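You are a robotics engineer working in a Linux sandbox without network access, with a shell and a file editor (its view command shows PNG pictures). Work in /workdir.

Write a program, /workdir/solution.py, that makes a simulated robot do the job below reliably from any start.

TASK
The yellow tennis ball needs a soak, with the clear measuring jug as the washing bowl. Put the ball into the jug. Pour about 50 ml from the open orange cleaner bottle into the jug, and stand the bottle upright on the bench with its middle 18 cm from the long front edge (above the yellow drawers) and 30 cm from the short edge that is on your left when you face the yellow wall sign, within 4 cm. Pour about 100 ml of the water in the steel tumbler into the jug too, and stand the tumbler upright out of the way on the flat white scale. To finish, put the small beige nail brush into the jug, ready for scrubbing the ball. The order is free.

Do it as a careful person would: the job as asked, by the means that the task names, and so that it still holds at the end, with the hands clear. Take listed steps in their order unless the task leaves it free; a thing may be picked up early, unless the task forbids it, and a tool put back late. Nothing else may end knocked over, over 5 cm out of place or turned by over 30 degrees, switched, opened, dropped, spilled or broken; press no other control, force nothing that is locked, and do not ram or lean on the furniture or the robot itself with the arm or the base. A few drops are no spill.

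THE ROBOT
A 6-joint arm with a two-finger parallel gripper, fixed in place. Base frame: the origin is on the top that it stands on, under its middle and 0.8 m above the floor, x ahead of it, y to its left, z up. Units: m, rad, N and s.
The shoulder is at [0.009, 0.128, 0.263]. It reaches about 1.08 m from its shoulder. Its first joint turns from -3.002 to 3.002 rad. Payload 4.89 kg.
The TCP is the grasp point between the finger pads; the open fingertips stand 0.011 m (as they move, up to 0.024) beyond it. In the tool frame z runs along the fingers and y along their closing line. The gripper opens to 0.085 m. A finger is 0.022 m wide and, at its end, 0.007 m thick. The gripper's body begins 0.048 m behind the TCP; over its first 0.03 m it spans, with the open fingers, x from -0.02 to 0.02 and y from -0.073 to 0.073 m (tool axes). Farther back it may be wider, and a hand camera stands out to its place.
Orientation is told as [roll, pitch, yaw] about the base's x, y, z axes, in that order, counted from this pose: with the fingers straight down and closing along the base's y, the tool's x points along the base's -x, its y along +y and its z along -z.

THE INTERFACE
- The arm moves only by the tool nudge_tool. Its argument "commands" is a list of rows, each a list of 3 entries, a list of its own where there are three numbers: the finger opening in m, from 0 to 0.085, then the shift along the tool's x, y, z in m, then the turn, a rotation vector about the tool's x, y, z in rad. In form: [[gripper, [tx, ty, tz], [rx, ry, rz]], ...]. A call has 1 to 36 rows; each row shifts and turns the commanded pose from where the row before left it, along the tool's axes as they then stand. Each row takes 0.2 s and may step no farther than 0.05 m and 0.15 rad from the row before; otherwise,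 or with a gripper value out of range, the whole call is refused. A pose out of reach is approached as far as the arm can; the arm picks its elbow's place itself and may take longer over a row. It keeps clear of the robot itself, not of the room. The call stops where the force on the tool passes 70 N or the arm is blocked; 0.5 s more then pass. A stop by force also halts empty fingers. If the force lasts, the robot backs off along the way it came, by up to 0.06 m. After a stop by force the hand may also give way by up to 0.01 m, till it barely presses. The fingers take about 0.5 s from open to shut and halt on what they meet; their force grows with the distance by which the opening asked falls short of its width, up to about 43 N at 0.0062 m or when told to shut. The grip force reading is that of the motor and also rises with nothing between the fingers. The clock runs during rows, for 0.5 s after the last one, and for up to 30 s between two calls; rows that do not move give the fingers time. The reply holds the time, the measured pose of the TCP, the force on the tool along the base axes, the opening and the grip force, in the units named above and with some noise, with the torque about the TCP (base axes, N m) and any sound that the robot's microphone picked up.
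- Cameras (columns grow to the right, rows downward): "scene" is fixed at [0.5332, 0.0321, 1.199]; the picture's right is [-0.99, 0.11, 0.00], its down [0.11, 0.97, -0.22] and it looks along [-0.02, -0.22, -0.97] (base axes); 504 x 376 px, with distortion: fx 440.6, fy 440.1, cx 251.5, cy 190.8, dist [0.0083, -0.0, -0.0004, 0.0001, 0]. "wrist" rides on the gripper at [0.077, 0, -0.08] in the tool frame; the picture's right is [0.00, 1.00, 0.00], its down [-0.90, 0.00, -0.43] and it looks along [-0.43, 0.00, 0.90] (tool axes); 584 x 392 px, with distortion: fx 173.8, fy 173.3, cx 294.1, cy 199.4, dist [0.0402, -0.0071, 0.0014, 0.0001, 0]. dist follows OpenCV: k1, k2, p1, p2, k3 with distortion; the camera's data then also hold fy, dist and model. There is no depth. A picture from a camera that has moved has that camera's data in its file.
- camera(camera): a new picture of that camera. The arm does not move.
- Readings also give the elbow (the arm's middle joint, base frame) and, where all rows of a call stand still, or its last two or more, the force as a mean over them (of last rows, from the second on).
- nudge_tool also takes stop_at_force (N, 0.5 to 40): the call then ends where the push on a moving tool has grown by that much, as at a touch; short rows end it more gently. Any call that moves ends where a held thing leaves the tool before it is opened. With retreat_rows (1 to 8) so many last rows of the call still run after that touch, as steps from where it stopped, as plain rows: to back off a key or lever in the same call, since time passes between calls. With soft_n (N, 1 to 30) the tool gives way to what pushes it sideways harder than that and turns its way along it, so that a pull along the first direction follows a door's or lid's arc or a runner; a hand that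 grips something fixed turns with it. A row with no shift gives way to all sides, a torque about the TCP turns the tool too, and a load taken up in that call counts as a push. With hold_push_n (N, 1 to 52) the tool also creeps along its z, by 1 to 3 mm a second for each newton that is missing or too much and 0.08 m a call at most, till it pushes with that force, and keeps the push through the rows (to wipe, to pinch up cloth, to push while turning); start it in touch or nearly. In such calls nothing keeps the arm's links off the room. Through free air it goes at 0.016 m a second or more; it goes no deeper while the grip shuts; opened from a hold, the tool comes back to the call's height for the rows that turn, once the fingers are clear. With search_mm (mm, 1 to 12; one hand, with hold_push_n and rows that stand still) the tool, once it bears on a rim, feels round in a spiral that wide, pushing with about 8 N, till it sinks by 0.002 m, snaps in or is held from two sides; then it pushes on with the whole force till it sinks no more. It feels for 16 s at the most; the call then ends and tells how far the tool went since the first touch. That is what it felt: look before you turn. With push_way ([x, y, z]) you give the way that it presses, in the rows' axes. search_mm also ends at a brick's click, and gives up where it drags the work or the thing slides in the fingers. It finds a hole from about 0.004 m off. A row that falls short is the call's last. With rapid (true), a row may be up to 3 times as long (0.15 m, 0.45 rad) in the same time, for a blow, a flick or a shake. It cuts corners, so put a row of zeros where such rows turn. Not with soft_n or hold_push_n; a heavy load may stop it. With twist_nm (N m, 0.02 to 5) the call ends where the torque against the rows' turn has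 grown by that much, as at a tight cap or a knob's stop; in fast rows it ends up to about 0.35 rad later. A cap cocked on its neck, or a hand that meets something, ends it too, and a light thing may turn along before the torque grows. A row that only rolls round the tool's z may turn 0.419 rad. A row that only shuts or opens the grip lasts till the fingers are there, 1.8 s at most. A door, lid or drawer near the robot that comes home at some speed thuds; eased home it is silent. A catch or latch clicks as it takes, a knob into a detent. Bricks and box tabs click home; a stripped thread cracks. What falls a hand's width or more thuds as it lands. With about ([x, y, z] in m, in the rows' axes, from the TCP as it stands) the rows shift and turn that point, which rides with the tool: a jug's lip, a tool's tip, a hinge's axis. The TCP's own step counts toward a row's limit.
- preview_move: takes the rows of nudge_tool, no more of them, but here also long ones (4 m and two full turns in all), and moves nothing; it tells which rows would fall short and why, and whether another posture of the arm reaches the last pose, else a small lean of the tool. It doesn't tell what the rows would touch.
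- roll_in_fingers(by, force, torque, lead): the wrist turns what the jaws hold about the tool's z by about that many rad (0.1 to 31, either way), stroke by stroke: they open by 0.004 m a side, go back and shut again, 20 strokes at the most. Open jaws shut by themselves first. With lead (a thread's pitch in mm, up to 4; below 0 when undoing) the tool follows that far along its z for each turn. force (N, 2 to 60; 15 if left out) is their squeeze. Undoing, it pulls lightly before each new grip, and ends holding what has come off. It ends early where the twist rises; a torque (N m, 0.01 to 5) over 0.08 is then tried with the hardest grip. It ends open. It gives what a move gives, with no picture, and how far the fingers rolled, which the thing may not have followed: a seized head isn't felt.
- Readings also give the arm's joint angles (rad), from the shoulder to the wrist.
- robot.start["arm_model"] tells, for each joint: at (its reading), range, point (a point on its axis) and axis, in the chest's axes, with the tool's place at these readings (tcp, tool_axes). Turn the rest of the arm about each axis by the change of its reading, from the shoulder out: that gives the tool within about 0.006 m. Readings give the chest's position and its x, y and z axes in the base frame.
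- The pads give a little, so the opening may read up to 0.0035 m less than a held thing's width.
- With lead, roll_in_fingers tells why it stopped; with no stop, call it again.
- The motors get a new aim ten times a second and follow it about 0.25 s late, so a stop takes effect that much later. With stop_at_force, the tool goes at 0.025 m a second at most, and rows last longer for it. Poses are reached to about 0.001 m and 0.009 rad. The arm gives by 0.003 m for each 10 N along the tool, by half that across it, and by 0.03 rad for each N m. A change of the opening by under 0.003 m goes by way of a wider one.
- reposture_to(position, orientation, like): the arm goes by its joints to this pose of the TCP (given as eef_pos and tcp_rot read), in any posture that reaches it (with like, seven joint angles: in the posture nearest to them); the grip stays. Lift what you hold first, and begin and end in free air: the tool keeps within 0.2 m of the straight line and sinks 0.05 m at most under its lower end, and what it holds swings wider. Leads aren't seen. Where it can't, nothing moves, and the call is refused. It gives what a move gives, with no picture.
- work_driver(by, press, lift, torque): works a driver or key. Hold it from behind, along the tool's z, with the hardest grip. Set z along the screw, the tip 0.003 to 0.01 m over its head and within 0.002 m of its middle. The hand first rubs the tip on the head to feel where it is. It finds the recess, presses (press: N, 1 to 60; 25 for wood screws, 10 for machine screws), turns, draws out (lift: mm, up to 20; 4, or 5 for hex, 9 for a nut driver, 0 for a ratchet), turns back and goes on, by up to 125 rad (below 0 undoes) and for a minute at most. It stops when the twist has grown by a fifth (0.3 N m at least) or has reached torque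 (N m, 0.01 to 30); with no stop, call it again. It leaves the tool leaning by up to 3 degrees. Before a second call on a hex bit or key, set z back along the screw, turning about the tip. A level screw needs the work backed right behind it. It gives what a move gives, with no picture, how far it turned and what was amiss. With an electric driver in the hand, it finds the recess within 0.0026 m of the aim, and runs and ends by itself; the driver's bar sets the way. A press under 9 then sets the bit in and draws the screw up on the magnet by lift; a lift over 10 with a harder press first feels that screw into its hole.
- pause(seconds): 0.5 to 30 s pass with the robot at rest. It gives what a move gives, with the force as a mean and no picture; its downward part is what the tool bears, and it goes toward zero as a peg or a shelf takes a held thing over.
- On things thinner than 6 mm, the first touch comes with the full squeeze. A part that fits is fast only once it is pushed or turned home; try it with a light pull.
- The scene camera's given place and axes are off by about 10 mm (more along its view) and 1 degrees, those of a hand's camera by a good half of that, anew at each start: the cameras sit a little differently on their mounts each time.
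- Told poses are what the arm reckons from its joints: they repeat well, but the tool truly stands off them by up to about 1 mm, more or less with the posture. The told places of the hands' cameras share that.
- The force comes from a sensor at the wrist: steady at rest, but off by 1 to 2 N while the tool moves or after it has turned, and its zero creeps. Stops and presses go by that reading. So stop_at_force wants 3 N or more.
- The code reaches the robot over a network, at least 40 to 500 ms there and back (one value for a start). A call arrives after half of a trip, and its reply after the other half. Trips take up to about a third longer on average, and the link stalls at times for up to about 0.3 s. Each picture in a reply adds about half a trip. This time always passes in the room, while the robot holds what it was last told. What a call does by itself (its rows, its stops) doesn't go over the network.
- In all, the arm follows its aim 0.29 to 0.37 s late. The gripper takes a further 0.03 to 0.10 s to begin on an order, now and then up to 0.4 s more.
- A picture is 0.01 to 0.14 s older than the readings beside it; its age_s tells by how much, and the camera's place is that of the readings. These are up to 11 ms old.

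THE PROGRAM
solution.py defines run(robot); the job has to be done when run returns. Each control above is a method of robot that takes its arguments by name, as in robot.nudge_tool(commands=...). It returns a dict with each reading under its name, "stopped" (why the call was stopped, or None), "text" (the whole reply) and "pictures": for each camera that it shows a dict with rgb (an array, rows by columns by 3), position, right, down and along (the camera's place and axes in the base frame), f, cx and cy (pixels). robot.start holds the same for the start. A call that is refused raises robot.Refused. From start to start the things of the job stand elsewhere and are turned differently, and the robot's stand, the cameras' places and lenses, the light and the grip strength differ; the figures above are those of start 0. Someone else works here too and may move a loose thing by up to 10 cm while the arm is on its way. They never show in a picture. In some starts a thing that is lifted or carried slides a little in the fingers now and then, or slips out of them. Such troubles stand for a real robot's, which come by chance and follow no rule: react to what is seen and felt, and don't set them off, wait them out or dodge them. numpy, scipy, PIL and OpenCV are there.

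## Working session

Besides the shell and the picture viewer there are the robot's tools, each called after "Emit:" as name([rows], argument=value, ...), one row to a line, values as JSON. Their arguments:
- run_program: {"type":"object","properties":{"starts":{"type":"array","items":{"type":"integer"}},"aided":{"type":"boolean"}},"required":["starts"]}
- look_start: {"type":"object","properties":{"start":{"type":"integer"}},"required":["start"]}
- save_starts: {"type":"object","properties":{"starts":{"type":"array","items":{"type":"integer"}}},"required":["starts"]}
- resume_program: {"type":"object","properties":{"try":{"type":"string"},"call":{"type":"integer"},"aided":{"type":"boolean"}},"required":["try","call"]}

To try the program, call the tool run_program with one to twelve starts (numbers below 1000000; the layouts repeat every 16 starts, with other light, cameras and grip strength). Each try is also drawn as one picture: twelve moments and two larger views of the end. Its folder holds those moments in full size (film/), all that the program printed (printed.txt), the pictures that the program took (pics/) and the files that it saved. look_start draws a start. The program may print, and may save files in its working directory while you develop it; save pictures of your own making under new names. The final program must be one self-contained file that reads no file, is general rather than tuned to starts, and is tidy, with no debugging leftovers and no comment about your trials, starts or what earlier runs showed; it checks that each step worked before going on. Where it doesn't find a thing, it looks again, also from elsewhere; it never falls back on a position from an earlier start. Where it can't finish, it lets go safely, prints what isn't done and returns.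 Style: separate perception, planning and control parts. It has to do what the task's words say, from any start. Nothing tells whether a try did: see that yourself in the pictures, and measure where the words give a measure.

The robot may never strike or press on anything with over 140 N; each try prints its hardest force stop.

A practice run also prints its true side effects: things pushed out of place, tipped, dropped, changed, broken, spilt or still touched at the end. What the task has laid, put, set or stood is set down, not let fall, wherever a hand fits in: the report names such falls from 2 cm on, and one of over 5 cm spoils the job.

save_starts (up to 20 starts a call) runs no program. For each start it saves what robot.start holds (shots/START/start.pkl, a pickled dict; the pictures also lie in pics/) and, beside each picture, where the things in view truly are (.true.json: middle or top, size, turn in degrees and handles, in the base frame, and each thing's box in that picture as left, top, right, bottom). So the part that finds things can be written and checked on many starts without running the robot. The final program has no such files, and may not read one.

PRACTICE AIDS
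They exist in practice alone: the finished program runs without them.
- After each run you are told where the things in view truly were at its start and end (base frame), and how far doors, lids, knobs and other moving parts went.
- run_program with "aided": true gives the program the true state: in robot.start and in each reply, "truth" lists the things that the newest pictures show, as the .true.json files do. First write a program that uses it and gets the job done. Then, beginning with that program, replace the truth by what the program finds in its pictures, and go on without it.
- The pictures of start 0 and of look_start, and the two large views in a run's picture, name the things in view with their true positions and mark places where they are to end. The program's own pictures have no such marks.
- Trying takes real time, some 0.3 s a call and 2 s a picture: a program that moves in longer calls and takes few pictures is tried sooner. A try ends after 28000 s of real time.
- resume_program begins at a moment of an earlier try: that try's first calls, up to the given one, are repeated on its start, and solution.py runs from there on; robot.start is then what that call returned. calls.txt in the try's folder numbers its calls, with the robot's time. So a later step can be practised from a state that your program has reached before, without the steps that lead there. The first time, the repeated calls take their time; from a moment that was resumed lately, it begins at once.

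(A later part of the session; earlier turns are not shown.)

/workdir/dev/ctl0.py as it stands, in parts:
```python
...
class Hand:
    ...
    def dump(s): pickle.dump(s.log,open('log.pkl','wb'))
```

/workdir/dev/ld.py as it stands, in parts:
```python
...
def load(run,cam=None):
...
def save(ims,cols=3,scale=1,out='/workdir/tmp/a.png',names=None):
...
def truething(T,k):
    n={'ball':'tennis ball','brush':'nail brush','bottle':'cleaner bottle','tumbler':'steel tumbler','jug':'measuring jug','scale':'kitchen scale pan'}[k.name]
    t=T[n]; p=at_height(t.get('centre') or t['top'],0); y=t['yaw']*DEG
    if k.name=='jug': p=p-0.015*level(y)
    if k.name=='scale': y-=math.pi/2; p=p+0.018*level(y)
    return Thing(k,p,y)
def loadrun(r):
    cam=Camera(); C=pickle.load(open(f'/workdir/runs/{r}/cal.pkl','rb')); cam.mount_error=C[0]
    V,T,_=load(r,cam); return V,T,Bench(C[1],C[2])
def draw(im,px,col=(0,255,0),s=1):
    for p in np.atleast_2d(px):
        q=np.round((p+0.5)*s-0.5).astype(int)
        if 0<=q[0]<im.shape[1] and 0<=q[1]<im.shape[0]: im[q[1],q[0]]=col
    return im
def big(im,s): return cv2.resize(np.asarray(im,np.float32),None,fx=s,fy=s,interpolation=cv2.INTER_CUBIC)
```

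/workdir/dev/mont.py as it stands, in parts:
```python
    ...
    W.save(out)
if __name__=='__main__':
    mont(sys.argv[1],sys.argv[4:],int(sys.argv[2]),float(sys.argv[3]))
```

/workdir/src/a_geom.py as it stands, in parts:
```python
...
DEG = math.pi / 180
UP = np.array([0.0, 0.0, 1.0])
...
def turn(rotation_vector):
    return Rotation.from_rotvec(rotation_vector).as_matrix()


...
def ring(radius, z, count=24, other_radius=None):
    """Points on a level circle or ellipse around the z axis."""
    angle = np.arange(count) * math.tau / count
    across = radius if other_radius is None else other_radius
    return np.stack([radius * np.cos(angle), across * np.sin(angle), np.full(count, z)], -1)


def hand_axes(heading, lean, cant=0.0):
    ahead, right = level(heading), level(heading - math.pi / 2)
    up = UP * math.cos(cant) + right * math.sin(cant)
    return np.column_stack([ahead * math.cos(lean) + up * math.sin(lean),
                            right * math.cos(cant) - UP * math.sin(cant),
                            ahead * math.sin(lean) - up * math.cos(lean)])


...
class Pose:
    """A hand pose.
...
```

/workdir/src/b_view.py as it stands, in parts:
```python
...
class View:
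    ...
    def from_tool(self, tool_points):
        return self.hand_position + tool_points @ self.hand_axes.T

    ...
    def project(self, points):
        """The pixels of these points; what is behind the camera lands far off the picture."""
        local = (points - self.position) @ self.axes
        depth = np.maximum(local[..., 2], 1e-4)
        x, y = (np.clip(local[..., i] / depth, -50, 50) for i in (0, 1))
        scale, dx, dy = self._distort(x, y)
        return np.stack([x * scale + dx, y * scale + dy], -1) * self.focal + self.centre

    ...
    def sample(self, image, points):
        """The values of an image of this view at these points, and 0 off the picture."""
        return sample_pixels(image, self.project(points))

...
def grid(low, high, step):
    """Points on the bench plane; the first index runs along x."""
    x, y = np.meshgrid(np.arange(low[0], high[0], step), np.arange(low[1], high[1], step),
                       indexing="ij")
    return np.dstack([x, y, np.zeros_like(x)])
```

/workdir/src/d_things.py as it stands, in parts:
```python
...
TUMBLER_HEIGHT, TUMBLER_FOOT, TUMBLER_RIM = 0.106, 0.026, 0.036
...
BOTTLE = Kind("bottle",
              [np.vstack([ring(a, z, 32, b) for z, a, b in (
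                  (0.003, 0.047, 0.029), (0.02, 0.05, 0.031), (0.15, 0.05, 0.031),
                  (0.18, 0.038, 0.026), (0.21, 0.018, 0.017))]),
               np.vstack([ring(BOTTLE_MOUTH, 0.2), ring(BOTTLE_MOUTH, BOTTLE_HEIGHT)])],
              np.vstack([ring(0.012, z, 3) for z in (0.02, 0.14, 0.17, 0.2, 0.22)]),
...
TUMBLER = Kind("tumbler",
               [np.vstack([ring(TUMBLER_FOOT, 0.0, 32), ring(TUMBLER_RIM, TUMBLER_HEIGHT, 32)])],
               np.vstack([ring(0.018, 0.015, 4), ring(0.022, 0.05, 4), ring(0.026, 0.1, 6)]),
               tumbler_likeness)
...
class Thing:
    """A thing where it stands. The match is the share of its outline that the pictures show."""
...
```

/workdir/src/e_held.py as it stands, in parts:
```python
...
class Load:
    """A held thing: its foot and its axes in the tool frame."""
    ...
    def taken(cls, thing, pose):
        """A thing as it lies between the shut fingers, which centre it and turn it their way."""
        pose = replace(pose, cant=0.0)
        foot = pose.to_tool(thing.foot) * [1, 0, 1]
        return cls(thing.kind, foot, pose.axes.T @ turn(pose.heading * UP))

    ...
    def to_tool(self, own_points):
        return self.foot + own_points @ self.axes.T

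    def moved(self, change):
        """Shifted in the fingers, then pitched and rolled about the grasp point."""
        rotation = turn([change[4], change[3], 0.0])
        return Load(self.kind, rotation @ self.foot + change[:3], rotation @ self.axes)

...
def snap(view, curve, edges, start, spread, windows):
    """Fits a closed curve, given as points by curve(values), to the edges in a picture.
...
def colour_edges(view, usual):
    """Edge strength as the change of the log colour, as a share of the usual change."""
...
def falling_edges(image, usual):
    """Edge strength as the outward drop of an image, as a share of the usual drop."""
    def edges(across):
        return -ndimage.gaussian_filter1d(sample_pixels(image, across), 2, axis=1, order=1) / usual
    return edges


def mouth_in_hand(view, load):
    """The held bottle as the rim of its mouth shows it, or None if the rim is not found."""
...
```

View /workdir/tmp/a.png

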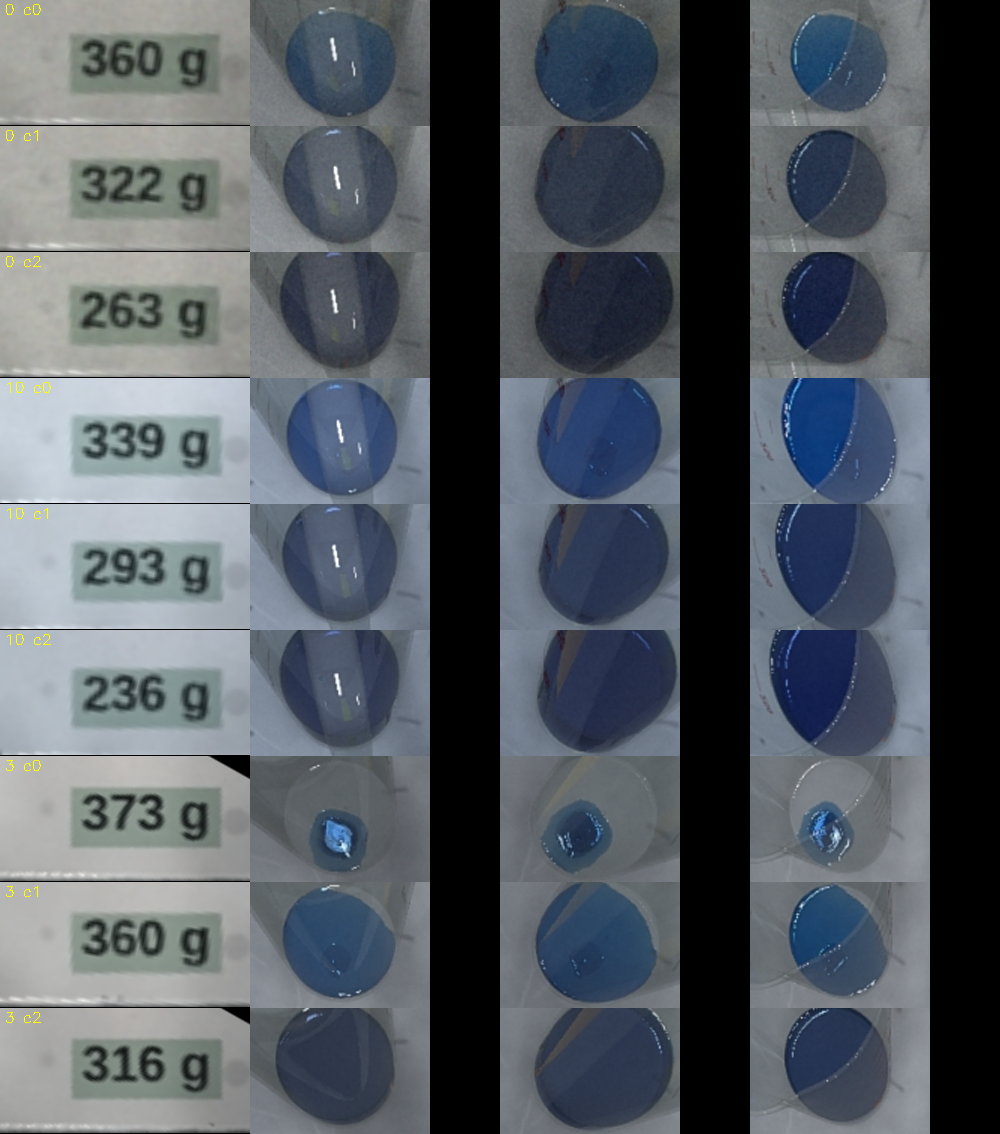

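```bash
cd /workdir && cat > dev/t_edge.py <<'E'
exec(open('/workdir/dev/ld.py').read())
L0=Load.taken(Thing(BOTTLE,np.array([0,0,0.])),Pose(np.array([0,0,.148]),0,58*DEG))
W={'018_start0':[386,360,322,263],'018_start10':[386,339,293,236],'018_start3':[386,373,360,316]}
def tip(v,L):
    cam=(((v.position-v.hand_position)@v.hand_axes)-L.foot)@L.axes
    xs=np.linspace(-.0155,.0155,160)
    pts=np.stack([np.stack([xs,np.full_like(xs,cam[1]*.25+y),np.full_like(xs,.233)],-1) for y in (-.0006,0,.0006)])
    rgb=v.sample(cv2.GaussianBlur(v.rgb,(0,0),.7),v.from_tool(L.to_tool(pts))).mean(0)+3
    s=(rgb[:,2]-rgb[:,0])/(rgb[:,2]+rgb[:,0]); d=-ndimage.gaussian_filter1d(s,2,order=1); i=d[3:-3].argmax()+3
    a,b,c=d[i-1:i+2]; x=np.interp(i+.5*(a-c)/(a-2*b+c),np.arange(160),xs)
    return cam,x,d[i]
D=[]
def do(run,k,w,v,L):
    tilt=math.acos((v.hand_axes@L.axes)[2,2])/DEG; cam,x,st=tip(v,L)
    if st>.03 and 70<tilt<89.4: D.append((run,k,w,tilt,cam[0],cam[2],x,st))
for run,w in W.items():
    V,T,b=loadrun(run)
    for k,v in V.items():
        if k[0]=='c' and k[2] in 'ab' and int(k[3:])>=75: do(run,k,w[int(k[1])+(k[2]=='b')],v,mouth_in_hand(v,L0))
for r in (0,2,3,7):
    V,T,b=loadrun('015_start%d'%r)
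    for k in ('78','82','85','87','88','89')+(('91','93','95') if r==2 else ()): v=V['bottle'+k]; do('015_%d'%r,k,386,v,mouth_in_hand(v,L0))
pickle.dump(D,open('/workdir/tmp/edge.pkl','wb'))
E
python3 dev/t_edge.py; cat > /tmp/q.py <<'E'
import pickle,numpy as np
from scipy import optimize
D=pickle.load(open('/workdir/tmp/edge.pkl','rb')); A=np.array([d[2:] for d in D]); w,t,cx,cz,x,st=A.T
def west(p):
    # ray meets the shoulder line x=x0+k*(0.2-z)
    m=(x-cx)/(cz-.233); u=(p[0]+p[1]*(.2-.233)-x)/(m-p[1]); X=(x+m*u)*1000; 
    return p[2]+p[3]*(t-88)+p[4]*(X-20)+p[5]*(X-20)*(t-88)+p[6]*(t-88)**2,X
ok=t>79
r=optimize.least_squares(lambda p:(west(p)[0]-w)[ok],[.022,0.0,386,-20,-10,0,0],loss='soft_l1',f_scale=3,x_scale=[.01,.3,10,3,3,.3,.3]); print(r.x); e,X=west(r.x); print(np.median(abs(e-w)[ok]))
last=None
for d,ee,XX in zip(D,e,X):
    key=(d[0],d[1][:3] if d[1][0]=='c' else '',d[2])
    if key!=last: print('\n',*key,'cam %.0f %.0f'%(d[4]*1000,d[5]*1000),end=': '); last=key
    print('%.1f:%.1f→%.0f'%(d[3],d[6]*1000,ee),end=' ')
E
python3 /tmp/q.py
```

```text
[ 2.55771506e-02  5.40990767e-01  3.63581725e+02 -2.17740112e+01
 -1.38526398e+01  4.98146722e-01  2.87721383e-02]
3.40907606050132

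 018_start0 c0a 386 cam -25 257: 72.9:-5.3→376 78.1:-3.1→385 84.2:-1.7→379 85.9:-1.1→379 87.9:0.1→386 
 018_start0 c0b 360 cam -22 257: 70.7:-0.7→728 85.9:-1.2→365 83.7:-1.9→362 80.4:-3.0→346 
 018_start0 c1a 360 cam -29 256: 75.2:-9.1→338 79.7:-8.1→350 84.2:-6.6→360 85.9:-5.8→360 88.2:-4.6→353 
 018_start0 c1b 322 cam -29 256: 88.0:-5.3→336 85.8:-6.7→319 83.9:-7.4→316 80.1:-8.5→305 
 018_start0 c2a 322 cam -25 263: 74.9:-2.7→352 79.9:-2.2→336 83.8:-1.3→333 85.8:-0.8→324 88.1:0.0→322 
 018_start0 c2b 263 cam -25 264: 87.6:-1.5→238 86.1:-1.4→263 84.7:-2.2→263 80.3:-2.6→262 
 018_start10 c0a 386 cam -29 262: 75.0:-5.2→399 80.0:-4.2→395 84.0:-3.0→387 86.2:-2.0→383 87.7:-1.2→378 
 018_start10 c0b 339 cam -29 262: 88.3:4.1→480 85.9:-3.1→339 83.9:-4.0→331 80.0:-5.1→315 
 018_start10 c1a 339 cam -35 260: 75.0:-10.6→344 79.6:-9.6→345 84.3:-7.9→347 85.8:-7.2→346 88.1:-5.9→339 
 018_start10 c1b 293 cam -35 260: 87.8:-4.1→390 86.0:-8.2→299 83.9:-9.1→290 80.0:-10.1→292 
 018_start10 c2a 293 cam -36 260: 75.0:-11.9→297 79.9:-10.9→302 84.2:-9.6→303 85.8:-8.9→306 88.1:-7.9→300 
 018_start10 c2b 236 cam -36 260: 87.6:-9.7→235 86.0:-10.1→238 84.0:-10.7→238 80.1:-11.5→239 
 018_start3 c0a 386 cam -30 253: 75.1:-11.2→377 79.9:-10.0→386 84.1:-8.4→385 86.0:-7.3→384 88.1:-6.2→369 
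 018_start3 c0b 373 cam -30 253: 88.3:-5.6→378 85.9:-8.5→345 83.9:-8.8→371 79.9:-10.2→367 
 018_start3 c1a 373 cam -30 253: 75.1:-10.9→368 80.0:-9.8→375 84.2:-8.2→376 85.8:-7.5→373 88.0:-6.1→368 
 018_start3 c1b 360 cam -30 253: 88.0:-5.9→375 86.0:-8.1→347 84.0:-8.8→357 79.9:-10.2→353 
 018_start3 c2a 360 cam -30 253: 75.4:-11.1→353 79.8:-10.1→361 84.0:-8.7→363 86.1:-7.7→361 87.9:-6.7→355 
 018_start3 c2b 316 cam -30 253: 87.8:-7.4→336 86.0:-8.6→324 84.1:-9.4→320 79.8:-10.7→305 
 015_0  386 cam -37 255: 78.2:-13.8→378 81.9:-12.2→387 85.1:-10.3→387 87.3:-8.5→383 88.1:-7.0→395 88.8:-6.5→386 
 015_2  386 cam -35 256: 76.4:-12.4→375 78.3:-7.6→386 79.2:-4.8→391 81.2:-4.3→388 82.4:-3.9→386 83.3:-3.5→389 85.0:-2.8→383 86.9:-1.8→382 89.1:-0.0→386 
 015_3  386 cam -37 252: 82.7:-14.0→386 85.4:-12.4→385 87.5:-10.5→381 88.3:-9.1→389 
 015_7  386 cam -33 255: 76.3:-12.0→377 80.4:-10.8→384 82.8:-9.8→386 85.5:-8.4→382 86.3:-7.8→383 87.2:-7.3→379 
```

```bash
cd /workdir && cat > dev/t_tum.py <<'E'
exec(open('/workdir/dev/ld.py').read())
L0=Load.taken(Thing(TUMBLER,np.array([0,0,0.])),Pose(np.array([0,0,.077]),0,35*DEG))
rim=ring(TUMBLER_RIM-.0005,TUMBLER_HEIGHT,90); top=np.array([0,0,TUMBLER_HEIGHT])
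R0,K,FL=0.0248,0.095,0.004
def shore(up,zw):
    c=ring(1,0,72); s=c@up; z=np.clip((zw*up[2]-R0*s)/(up[2]+K*s),FL,TUMBLER_HEIGHT); return c*(R0+K*z)[:,None]+z[:,None]*UP
def vol(up,zw):
    z=np.linspace(FL,TUMBLER_HEIGHT,205); r=R0+K*z; u=np.clip((zw-z)*up[2]/max(math.hypot(up[0],up[1]),1e-6)/r,-1,1)
    return np.trapezoid(r*r*(np.pi/2+np.arcsin(u)+u*np.sqrt(1-u*u)),z)*1e6
def fit(v,L):
    p,sh=snap(v,lambda c:v.from_tool(L.moved(c).to_tool(rim)),colour_edges(v,0.04),np.zeros(5),np.array([.004,.003,.004,.01,.005]),(16,8,4,2)); M=L.moved(p)
    def piv(c):
        R=turn([c[2],c[1],0]); t=M.to_tool(top); return Load(M.kind,t+R@(M.foot-t),R@M.axes)
    def cv(c): N=piv(c); return v.from_tool(N.to_tool(shore((v.hand_axes@N.axes)[2],c[0])))
    ed=falling_edges(np.log(cv2.GaussianBlur(v.rgb.mean(-1),(0,0),.7)+10),0.04)
    R=[snap(v,cv,ed,np.array([z,0,0]),np.array([.01,.04,.02]),(5,3,2)) for z in np.arange(.025,.09,.012)]
    c,s2=max(R,key=lambda r:r[1]); N=piv(c); up=(v.hand_axes@N.axes)[2]
    return N,sh,c,s2,vol(up,c[0]),math.acos(up[2])/DEG,cv(c),[(round(r[0][0]*1000),round(float(r[1]),2)) for r in R]
if __name__=='__main__':
  ims=[]
  for r in (0,2,7):
    V,T,b=loadrun('015_start%d'%r); print(r)
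    for k in ['n52','n54','tumbler20','tumbler30','tumbler40',"tumbler69''","tumbler40'","tumbler30'",'tumbler0']:
        v=V[k]; N,sh,c,s2,ml,tilt,w,al=fit(v,L0)
        print('%12s'%k,'lean %.1f'%(N.upright_lean/DEG),(-N.foot@N.axes*1000).round(1),'%.2f | z %.1f %.2f ml %.0f tilt %.1f'%(sh,c[0]*1000,s2,ml,tilt),al)
        if k not in('n52','tumbler20'): ims.append(draw(draw(big(v.rgb*2,2),v.project(w),s=2),v.project(v.from_tool(N.to_tool(rim))),(255,0,0),2)[340:720,400:780])
    v=V['n67']; t=T['kitchen scale pan']['top']; d=np.array([t[0]+.008,t[1]+.104,0.018]); ims.append(v.sample(v.rgb,grid((-.075,-.075),(.075,.075),.0004)[::-1].swapaxes(0,1)+d))
  save(ims,8,0.52)
  for t in (45,50,55,60,65,69,72,75): up=np.array([-math.sin(t*DEG),0,math.cos(t*DEG)]); print(t,round(vol(up,TUMBLER_HEIGHT-(R0+K*TUMBLER_HEIGHT)*math.tan(t*DEG))),end='; ')
E
python3 dev/t_tum.py
```

```text
0
         n52 lean 40.6 [-1.9  0.5 86.4] 0.70 | z 72.4 0.93 ml 174 tilt 5.8 [(15, 0.71), (40, 0.46), (56, 0.45), (67, 0.49), (72, 0.93), (75, 0.83)]
         n54 lean 38.7 [-1.4  1.1 84.1] 0.77 | z 70.6 0.96 ml 169 tilt 3.8 [(13, 0.71), (38, 0.45), (55, 0.49), (67, 0.55), (71, 0.96), (82, 0.33)]
   tumbler20 lean 40.1 [-2.4  0.5 85.5] 0.81 | z 69.2 0.96 ml 165 tilt 25.1 [(24, 0.47), (28, 0.38), (57, 0.51), (57, 0.45), (69, 0.96), (71, 0.94)]
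   tumbler30 lean 40.0 [-2.2  0.9 83.8] 0.90 | z 65.7 0.92 ml 156 tilt 35.1 [(24, 0.52), (34, 0.47), (50, 0.54), (66, 0.92), (66, 0.91), (71, 0.65)]
   tumbler40 lean 43.6 [-0.8  0.4 84.1] 0.83 | z 62.3 0.71 ml 149 tilt 48.6 [(22, 0.1), (46, 0.13), (59, 0.34), (62, 0.44), (61, 0.55), (62, 0.71)]
 tumbler69'' lean 33.0 [-5.   0.3 80.9] 0.82 | z 34.3 0.59 ml 90 tilt 67.0 [(29, 0.52), (29, 0.55), (34, 0.59), (63, 0.27), (69, 0.28), (82, 0.25)]
  tumbler40' lean 35.3 [-2.9  1.3 79.5] 0.79 | z 30.8 0.88 ml 61 tilt 40.6 [(31, 0.88), (31, 0.88), (45, 0.72), (63, 0.62), (65, 0.69), (81, 0.25)]
  tumbler30' lean 36.5 [-3.4  0.4 84.5] 0.83 | z 34.6 0.87 ml 69 tilt 31.3 [(35, 0.87), (34, 0.87), (50, 0.64), (58, 0.6), (68, 0.51), (76, 0.38)]
    tumbler0 lean 36.0 [-2.8  1.  84. ] 0.85 | z 7.4 0.82 ml 7 tilt 1.2 [(7, 0.82), (28, 0.78), (29, 0.77), (66, 0.65), (68, 0.68), (83, 0.53)]
2
         n52 lean 38.6 [-0.2  0.5 83.9] 0.86 | z 70.7 0.96 ml 169 tilt 3.4 [(13, 0.71), (38, 0.48), (69, 0.91), (70, 0.93), (71, 0.96), (85, 0.48)]
         n54 lean 38.1 [-0.2  0.3 84.4] 0.83 | z 71.2 0.91 ml 171 tilt 3.0 [(14, 0.77), (39, 0.44), (65, 0.44), (71, 0.91), (71, 0.91), (81, 0.54)]
   tumbler20 lean 39.7 [-0.9  1.2 85.6] 0.78 | z 70.2 0.95 ml 169 tilt 24.6 [(19, 0.58), (18, 0.57), (48, 0.36), (70, 0.89), (70, 0.95), (70, 0.93)]
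   tumbler30 lean 38.6 [ 0.3  0.2 86.3] 0.81 | z 69.5 0.98 ml 168 tilt 33.5 [(29, 0.08), (57, 0.4), (62, 0.39), (70, 0.98), (70, 0.96), (70, 0.95)]
   tumbler40 lean 45.4 [-0.2  1.2 86.4] 0.83 | z 60.2 0.63 ml 144 tilt 50.4 [(42, 0.19), (57, 0.37), (59, 0.37), (59, 0.37), (60, 0.63), (66, 0.56)]
 tumbler69'' lean 34.6 [-4.   0.9 83.4] 0.74 | z 34.4 0.72 ml 94 tilt 68.6 [(24, 0.53), (30, 0.59), (30, 0.66), (34, 0.72), (80, 0.46), (82, 0.48)]
  tumbler40' lean 38.0 [-3.   1.1 86.9] 0.79 | z 34.1 0.84 ml 70 tilt 43.0 [(35, 0.81), (34, 0.84), (36, 0.78), (58, 0.74), (61, 0.67), (74, 0.5)]
  tumbler30' lean 35.3 [-1.2  0.5 86.6] 0.79 | z 37.2 0.94 ml 76 tilt 30.5 [(37, 0.94), (37, 0.94), (37, 0.94), (50, 0.85), (75, 0.72), (76, 0.57)]
    tumbler0 lean 35.8 [-1.4  0.4 84.2] 0.83 | z 8.1 0.90 ml 8 tilt 1.2 [(8, 0.9), (30, 0.78), (30, 0.82), (62, 0.75), (74, 0.75), (85, 0.43)]
7
         n52 lean 38.7 [-0.8  1.2 83. ] 0.81 | z 70.9 0.96 ml 170 tilt 3.9 [(15, 0.44), (51, 0.44), (57, 0.48), (71, 0.93), (71, 0.96), (85, 0.12)]
         n54 lean 38.7 [-0.6  1.4 83.3] 0.87 | z 71.1 0.96 ml 170 tilt 3.9 [(12, 0.4), (53, 0.41), (67, 0.53), (71, 0.93), (71, 0.95), (71, 0.96)]
   tumbler20 lean 38.2 [-1.8  1.5 82.8] 0.82 | z 70.4 0.93 ml 169 tilt 23.2 [(9, 0.38), (28, 0.13), (55, 0.33), (69, 0.91), (69, 0.91), (70, 0.93)]
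   tumbler30 lean 40.0 [-1.   1.  82.5] 0.85 | z 65.8 0.93 ml 156 tilt 35.1 [(16, 0.03), (35, 0.03), (63, 0.41), (66, 0.93), (66, 0.88), (70, 0.69)]
   tumbler40 lean 40.7 [-0.9  1.2 82.6] 0.78 | z 62.7 0.62 ml 149 tilt 45.7 [(37, 0.01), (44, 0.01), (60, 0.44), (60, 0.43), (63, 0.62), (72, 0.54)]
 tumbler69'' lean 32.6 [-4.8  2.  81.9] 0.87 | z 40.0 0.56 ml 102 tilt 66.4 [(30, 0.55), (36, 0.51), (40, 0.56), (52, 0.48), (60, 0.44), (75, 0.38)]
  tumbler40' lean 36.4 [-2.8  1.3 82.9] 0.78 | z 34.5 0.83 ml 70 tilt 41.5 [(34, 0.83), (35, 0.83), (45, 0.64), (56, 0.74), (71, 0.62), (71, 0.7)]
  tumbler30' lean 36.2 [-3.   1.3 82.4] 0.85 | z 34.7 0.87 ml 70 tilt 31.1 [(35, 0.87), (34, 0.81), (36, 0.83), (62, 0.59), (69, 0.59), (72, 0.57)]
    tumbler0 lean 35.8 [-2.2  1.1 82.9] 0.79 | z 8.2 0.94 ml 8 tilt 1.0 [(8, 0.94), (30, 0.73), (30, 0.75), (64, 0.8), (70, 0.86), (86, 0.33)]
45 175; 50 156; 55 134; 60 108; 65 79; 69 57; 72 42; 75 28; 
```

View /workdir/tmp/a.png

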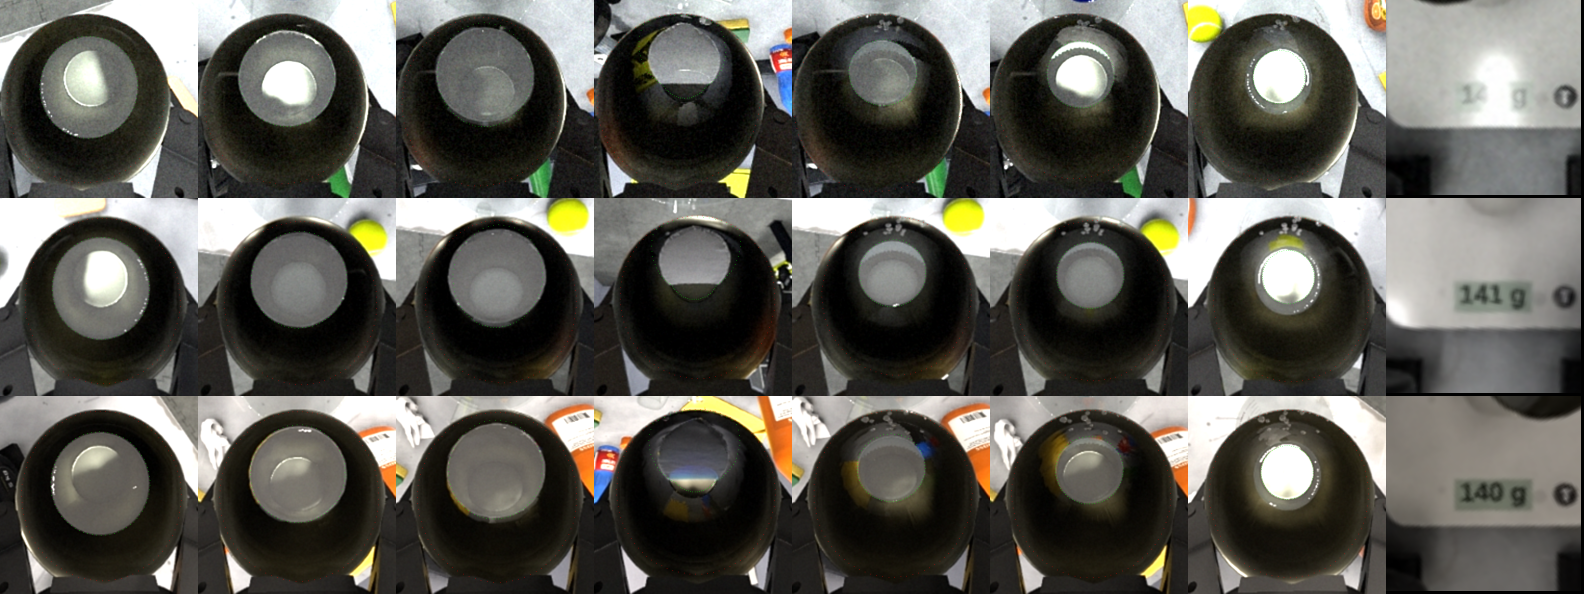

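```bash
cd /workdir && ls && wc -l src/* && cat build.sh && cat src/a_geom.py src/b_view.py
```

```text
build.sh
dev
pics
runs
shots
solution.py
src
start0
tmp
  121 src/a_geom.py
  134 src/b_view.py
  183 src/c_bench.py
  267 src/d_things.py
  111 src/e_held.py
  368 src/g_plan.py
  120 src/h_ctrl.py
  200 src/k_job.py
 1504 total
#!/bin/sh
cd /workdir; cat src/[a-y]_*.py "$@" > solution.py; python3 -c "import ast;ast.parse(open('solution.py').read())"
"""Soak a tennis ball: dose cleaner and water into a jug, then put the ball and a brush in.

The file has five parts: geometry, perception (pictures to places), planning (places to hand
poses), control (hand poses to robot calls) and the job itself. Units are m, rad and ml.
"""
import math
from dataclasses import dataclass, replace
from itertools import product

import cv2
import numpy as np
from scipy import ndimage, optimize, spatial
from scipy.spatial.transform import Rotation

# ======================================================================================
# Geometry
# ======================================================================================

DEG = math.pi / 180
UP = np.array([0.0, 0.0, 1.0])
FULL_OPENING = 0.085
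CAMERA_IN_TOOL = np.array([0.077, 0.0, -0.08])
CAMERA_PITCH = 25 * DEG  # at this lean of the hand its camera looks straight down


class Failure(Exception):
    """A step cannot be done, or its check shows that it did not work."""


def level(heading):
    """The level unit vector with this heading."""
    return np.array([math.cos(heading), math.sin(heading), 0.0])


def at_height(point, z):
    return np.array([point[0], point[1], z], float)


def bearing(vector):
    return math.atan2(vector[1], vector[0])


def wrap(angle):
    return (angle + math.pi) % math.tau - math.pi


def distance(a, b):
    """The distance of two points as seen from above."""
    return math.hypot(a[0] - b[0], a[1] - b[1])


def turn(rotation_vector):
    return Rotation.from_rotvec(rotation_vector).as_matrix()


def turn_between(first, second):
    """The rotation vector from one set of axes to another, in the first one's terms."""
    return Rotation.from_matrix(first.T @ second).as_rotvec()


def ring(radius, z, count=24, other_radius=None):
    """Points on a level circle or ellipse around the z axis."""
    angle = np.arange(count) * math.tau / count
    across = radius if other_radius is None else other_radius
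    return np.stack([radius * np.cos(angle), across * np.sin(angle), np.full(count, z)], -1)


def hand_axes(heading, lean, cant=0.0):
    ahead, right = level(heading), level(heading - math.pi / 2)
    up = UP * math.cos(cant) + right * math.sin(cant)
    return np.column_stack([ahead * math.cos(lean) + up * math.sin(lean),
                            right * math.cos(cant) - UP * math.sin(cant),
                            ahead * math.sin(lean) - up * math.cos(lean)])


@dataclass(frozen=True)
class Pose:
    """A hand pose.

    The fingers lean from straight down toward the heading, and the camera rides on that side.
    The cant tips the closing line out of the level.
    """
    position: np.ndarray
    heading: float
    lean: float
    cant: float = 0.0

    @classmethod
    def putting(cls, tool_point, place, *angles):
        """The pose that brings a point which rides with the tool to a place."""
        return cls(place - hand_axes(*angles) @ tool_point, *angles)

    @classmethod
    def from_axes(cls, position, axes):
        heading = bearing(axes[:, 1]) + math.pi / 2
        x, _, z = level(heading) @ axes
        return cls(position, heading, math.atan2(z, x), -math.asin(axes[2, 1]))

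    @property
    def angles(self):
        return np.array([self.heading, self.lean, self.cant])

    @property
    def axes(self):
        return hand_axes(self.heading, self.lean, self.cant)

    def to_base(self, tool_points):
        return self.position + tool_points @ self.axes.T

    def to_tool(self, points):
        return (points - self.position) @ self.axes

    def shifted(self, shift):
        return replace(self, position=self.position + shift)

    def backed_off(self, way, slope):
        """Moved up and back along a line that leans by the slope from the vertical."""
        return self.shifted(-way * hand_axes(self.heading, slope, self.cant)[:, 2])

    def raised_to(self, z):
        return replace(self, position=at_height(self.position, max(z, self.position[2])))


# ======================================================================================
# Perception: pictures
# ======================================================================================

def hand_hulls(opening):
    """Corner points, in the tool frame, of convex bodies that together hold the gripper."""
    def slab(half_x, outline):
        return np.array([[x, y, z] for x in (-half_x, half_x) for y, z in outline])

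    pad = opening / 2
    tip = 0.025 - 0.014 * (opening / FULL_OPENING) ** 3
    finger = slab(0.011, [(pad, tip), (pad + 0.008, tip), (pad + 0.015, tip - 0.04),
                          (pad, tip - 0.04)])
    outer_link = slab(0.014, [(pad + 0.002, tip - 0.04), (pad + 0.032, tip - 0.046),
                              (0.069, -0.078), (0.069, -0.094), (0.02, -0.094)])
    inner_link = slab(0.02, [(pad + 0.001, tip - 0.041), (pad + 0.014, tip - 0.041),
                             (0.02, -0.08), (0.006, -0.074)])
    palm = np.vstack([slab(0.02, [(-0.025, -0.051), (0.025, -0.051)]),
                      ring(0.039, -0.066, 12), ring(0.039, -0.14, 12)])
    sides = [finger, outer_link, inner_link]
    return sides + [hull * [1, -1, 1] for hull in sides] + [palm]


class Camera:
    """The hand's camera. Its true place on the mount is found from the pictures."""

    def __init__(self):
        self.mount_error = np.zeros(6)  # a shift and a turn along the camera's own axes
        self.bench_colour = np.full(3, 128, np.float32)


class View:
    """One picture of the hand's camera, with the hand pose that it was taken at."""

    def __init__(self, picture, camera, hand_position, hand_axes_, opening):
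        self.camera = camera
        self.rgb = np.asarray(picture["rgb"], np.float32)
        self.hand_position, self.hand_axes = hand_position, hand_axes_
        self.told_position = np.array(picture["position"], float)
        left, _, right = np.linalg.svd(np.column_stack(
            [picture["right"], picture["down"], picture["along"]]))
        self.told_axes = left @ right
        self.focal = np.array([picture["f"], picture.get("fy", picture["f"])])
        self.centre = np.array([picture["cx"], picture["cy"]])
        self.distortion = np.array(picture.get("dist", np.zeros(5)), float)
        self.opening = opening
        self.update()

    def update(self):
        """Takes over the present estimate of the mount."""
        self.place(self.camera.mount_error)
        self.clear = np.ones(self.rgb.shape[:2], bool)
        self.hide(hand_hulls(self.opening))

    def place(self, mount_error):
        self.position = self.told_position + self.told_axes @ mount_error[:3]
        self.axes = self.told_axes @ turn(mount_error[3:])

    def hide(self, tool_hulls, margin=5):
        """Marks the pixels that these bodies, which ride with the tool, cover."""
        covered = np.zeros(self.clear.shape, np.uint8)
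        for hull in tool_hulls:
            pairs = np.linspace(hull[:, None], hull[None, :], 5).reshape(-1, 3)
            points = self.from_tool(pairs)
            points = points[self.depth(points) > 0.006]
            if len(points) > 2:
                outline = cv2.convexHull(np.round(self.project(points)).astype(np.int32))
                cv2.fillConvexPoly(covered, outline, 1)
        self.clear &= cv2.dilate(covered, np.ones((2 * margin + 1,) * 2, np.uint8)) == 0

    def from_tool(self, tool_points):
        return self.hand_position + tool_points @ self.hand_axes.T

    def depth(self, points):
        return (points - self.position) @ self.axes[:, 2]

    def _distort(self, x, y):
        k1, k2, p1, p2, k3 = self.distortion
        r2 = np.minimum(x * x + y * y, 5.0)
        scale = 1 + r2 * (k1 + r2 * (k2 + r2 * k3))
        return (scale, 2 * p1 * x * y + p2 * (r2 + 2 * x * x),
                p1 * (r2 + 2 * y * y) + 2 * p2 * x * y)

    def project(self, points):
        """The pixels of these points; what is behind the camera lands far off the picture."""
        local = (points - self.position) @ self.axes
        depth = np.maximum(local[..., 2], 1e-4)
        x, y = (np.clip(local[..., i] / depth, -50, 50) for i in (0, 1))
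        scale, dx, dy = self._distort(x, y)
        return np.stack([x * scale + dx, y * scale + dy], -1) * self.focal + self.centre

    def rays(self, pixels):
        """Unit vectors from the camera through these pixels."""
        u, v = np.moveaxis((pixels - self.centre) / self.focal, -1, 0)
        x, y = u, v
        for _ in range(6):
            scale, dx, dy = self._distort(x, y)
            x, y = (u - dx) / scale, (v - dy) / scale
        rays = np.stack([x, y, np.ones_like(x)], -1) @ self.axes.T
        return rays / np.linalg.norm(rays, axis=-1, keepdims=True)

    def on_plane(self, pixels, z=0.0):
        """Where these pixels meet a level plane; rays that miss it end far away."""
        rays = self.rays(pixels)
        reach = (self.position[2] - z) / np.maximum(-rays[..., 2], 1e-3)
        return self.position + rays * reach[..., None]

    def all_pixels(self):
        return np.dstack(np.indices(self.clear.shape)[::-1]).astype(float)

    def sample(self, image, points):
        """The values of an image of this view at these points, and 0 off the picture."""
        return sample_pixels(image, self.project(points))

    def sees(self, points):
        return self.sample(self.clear, points) > 0.99


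def sample_pixels(image, pixels):
    flat = pixels.reshape(-1, 2).astype(np.float32)
    width = 1024
    padded = np.resize(flat, (-(-len(flat) // width), width, 2))
    values = cv2.remap(np.asarray(image, np.float32), padded, None, cv2.INTER_LINEAR)
    values = values.reshape((-1,) + image.shape[2:])[:len(flat)]
    return values.reshape(pixels.shape[:-1] + image.shape[2:])


def grid(low, high, step):
    """Points on the bench plane; the first index runs along x."""
    x, y = np.meshgrid(np.arange(low[0], high[0], step), np.arange(low[1], high[1], step),
                       indexing="ij")
    return np.dstack([x, y, np.zeros_like(x)])
```

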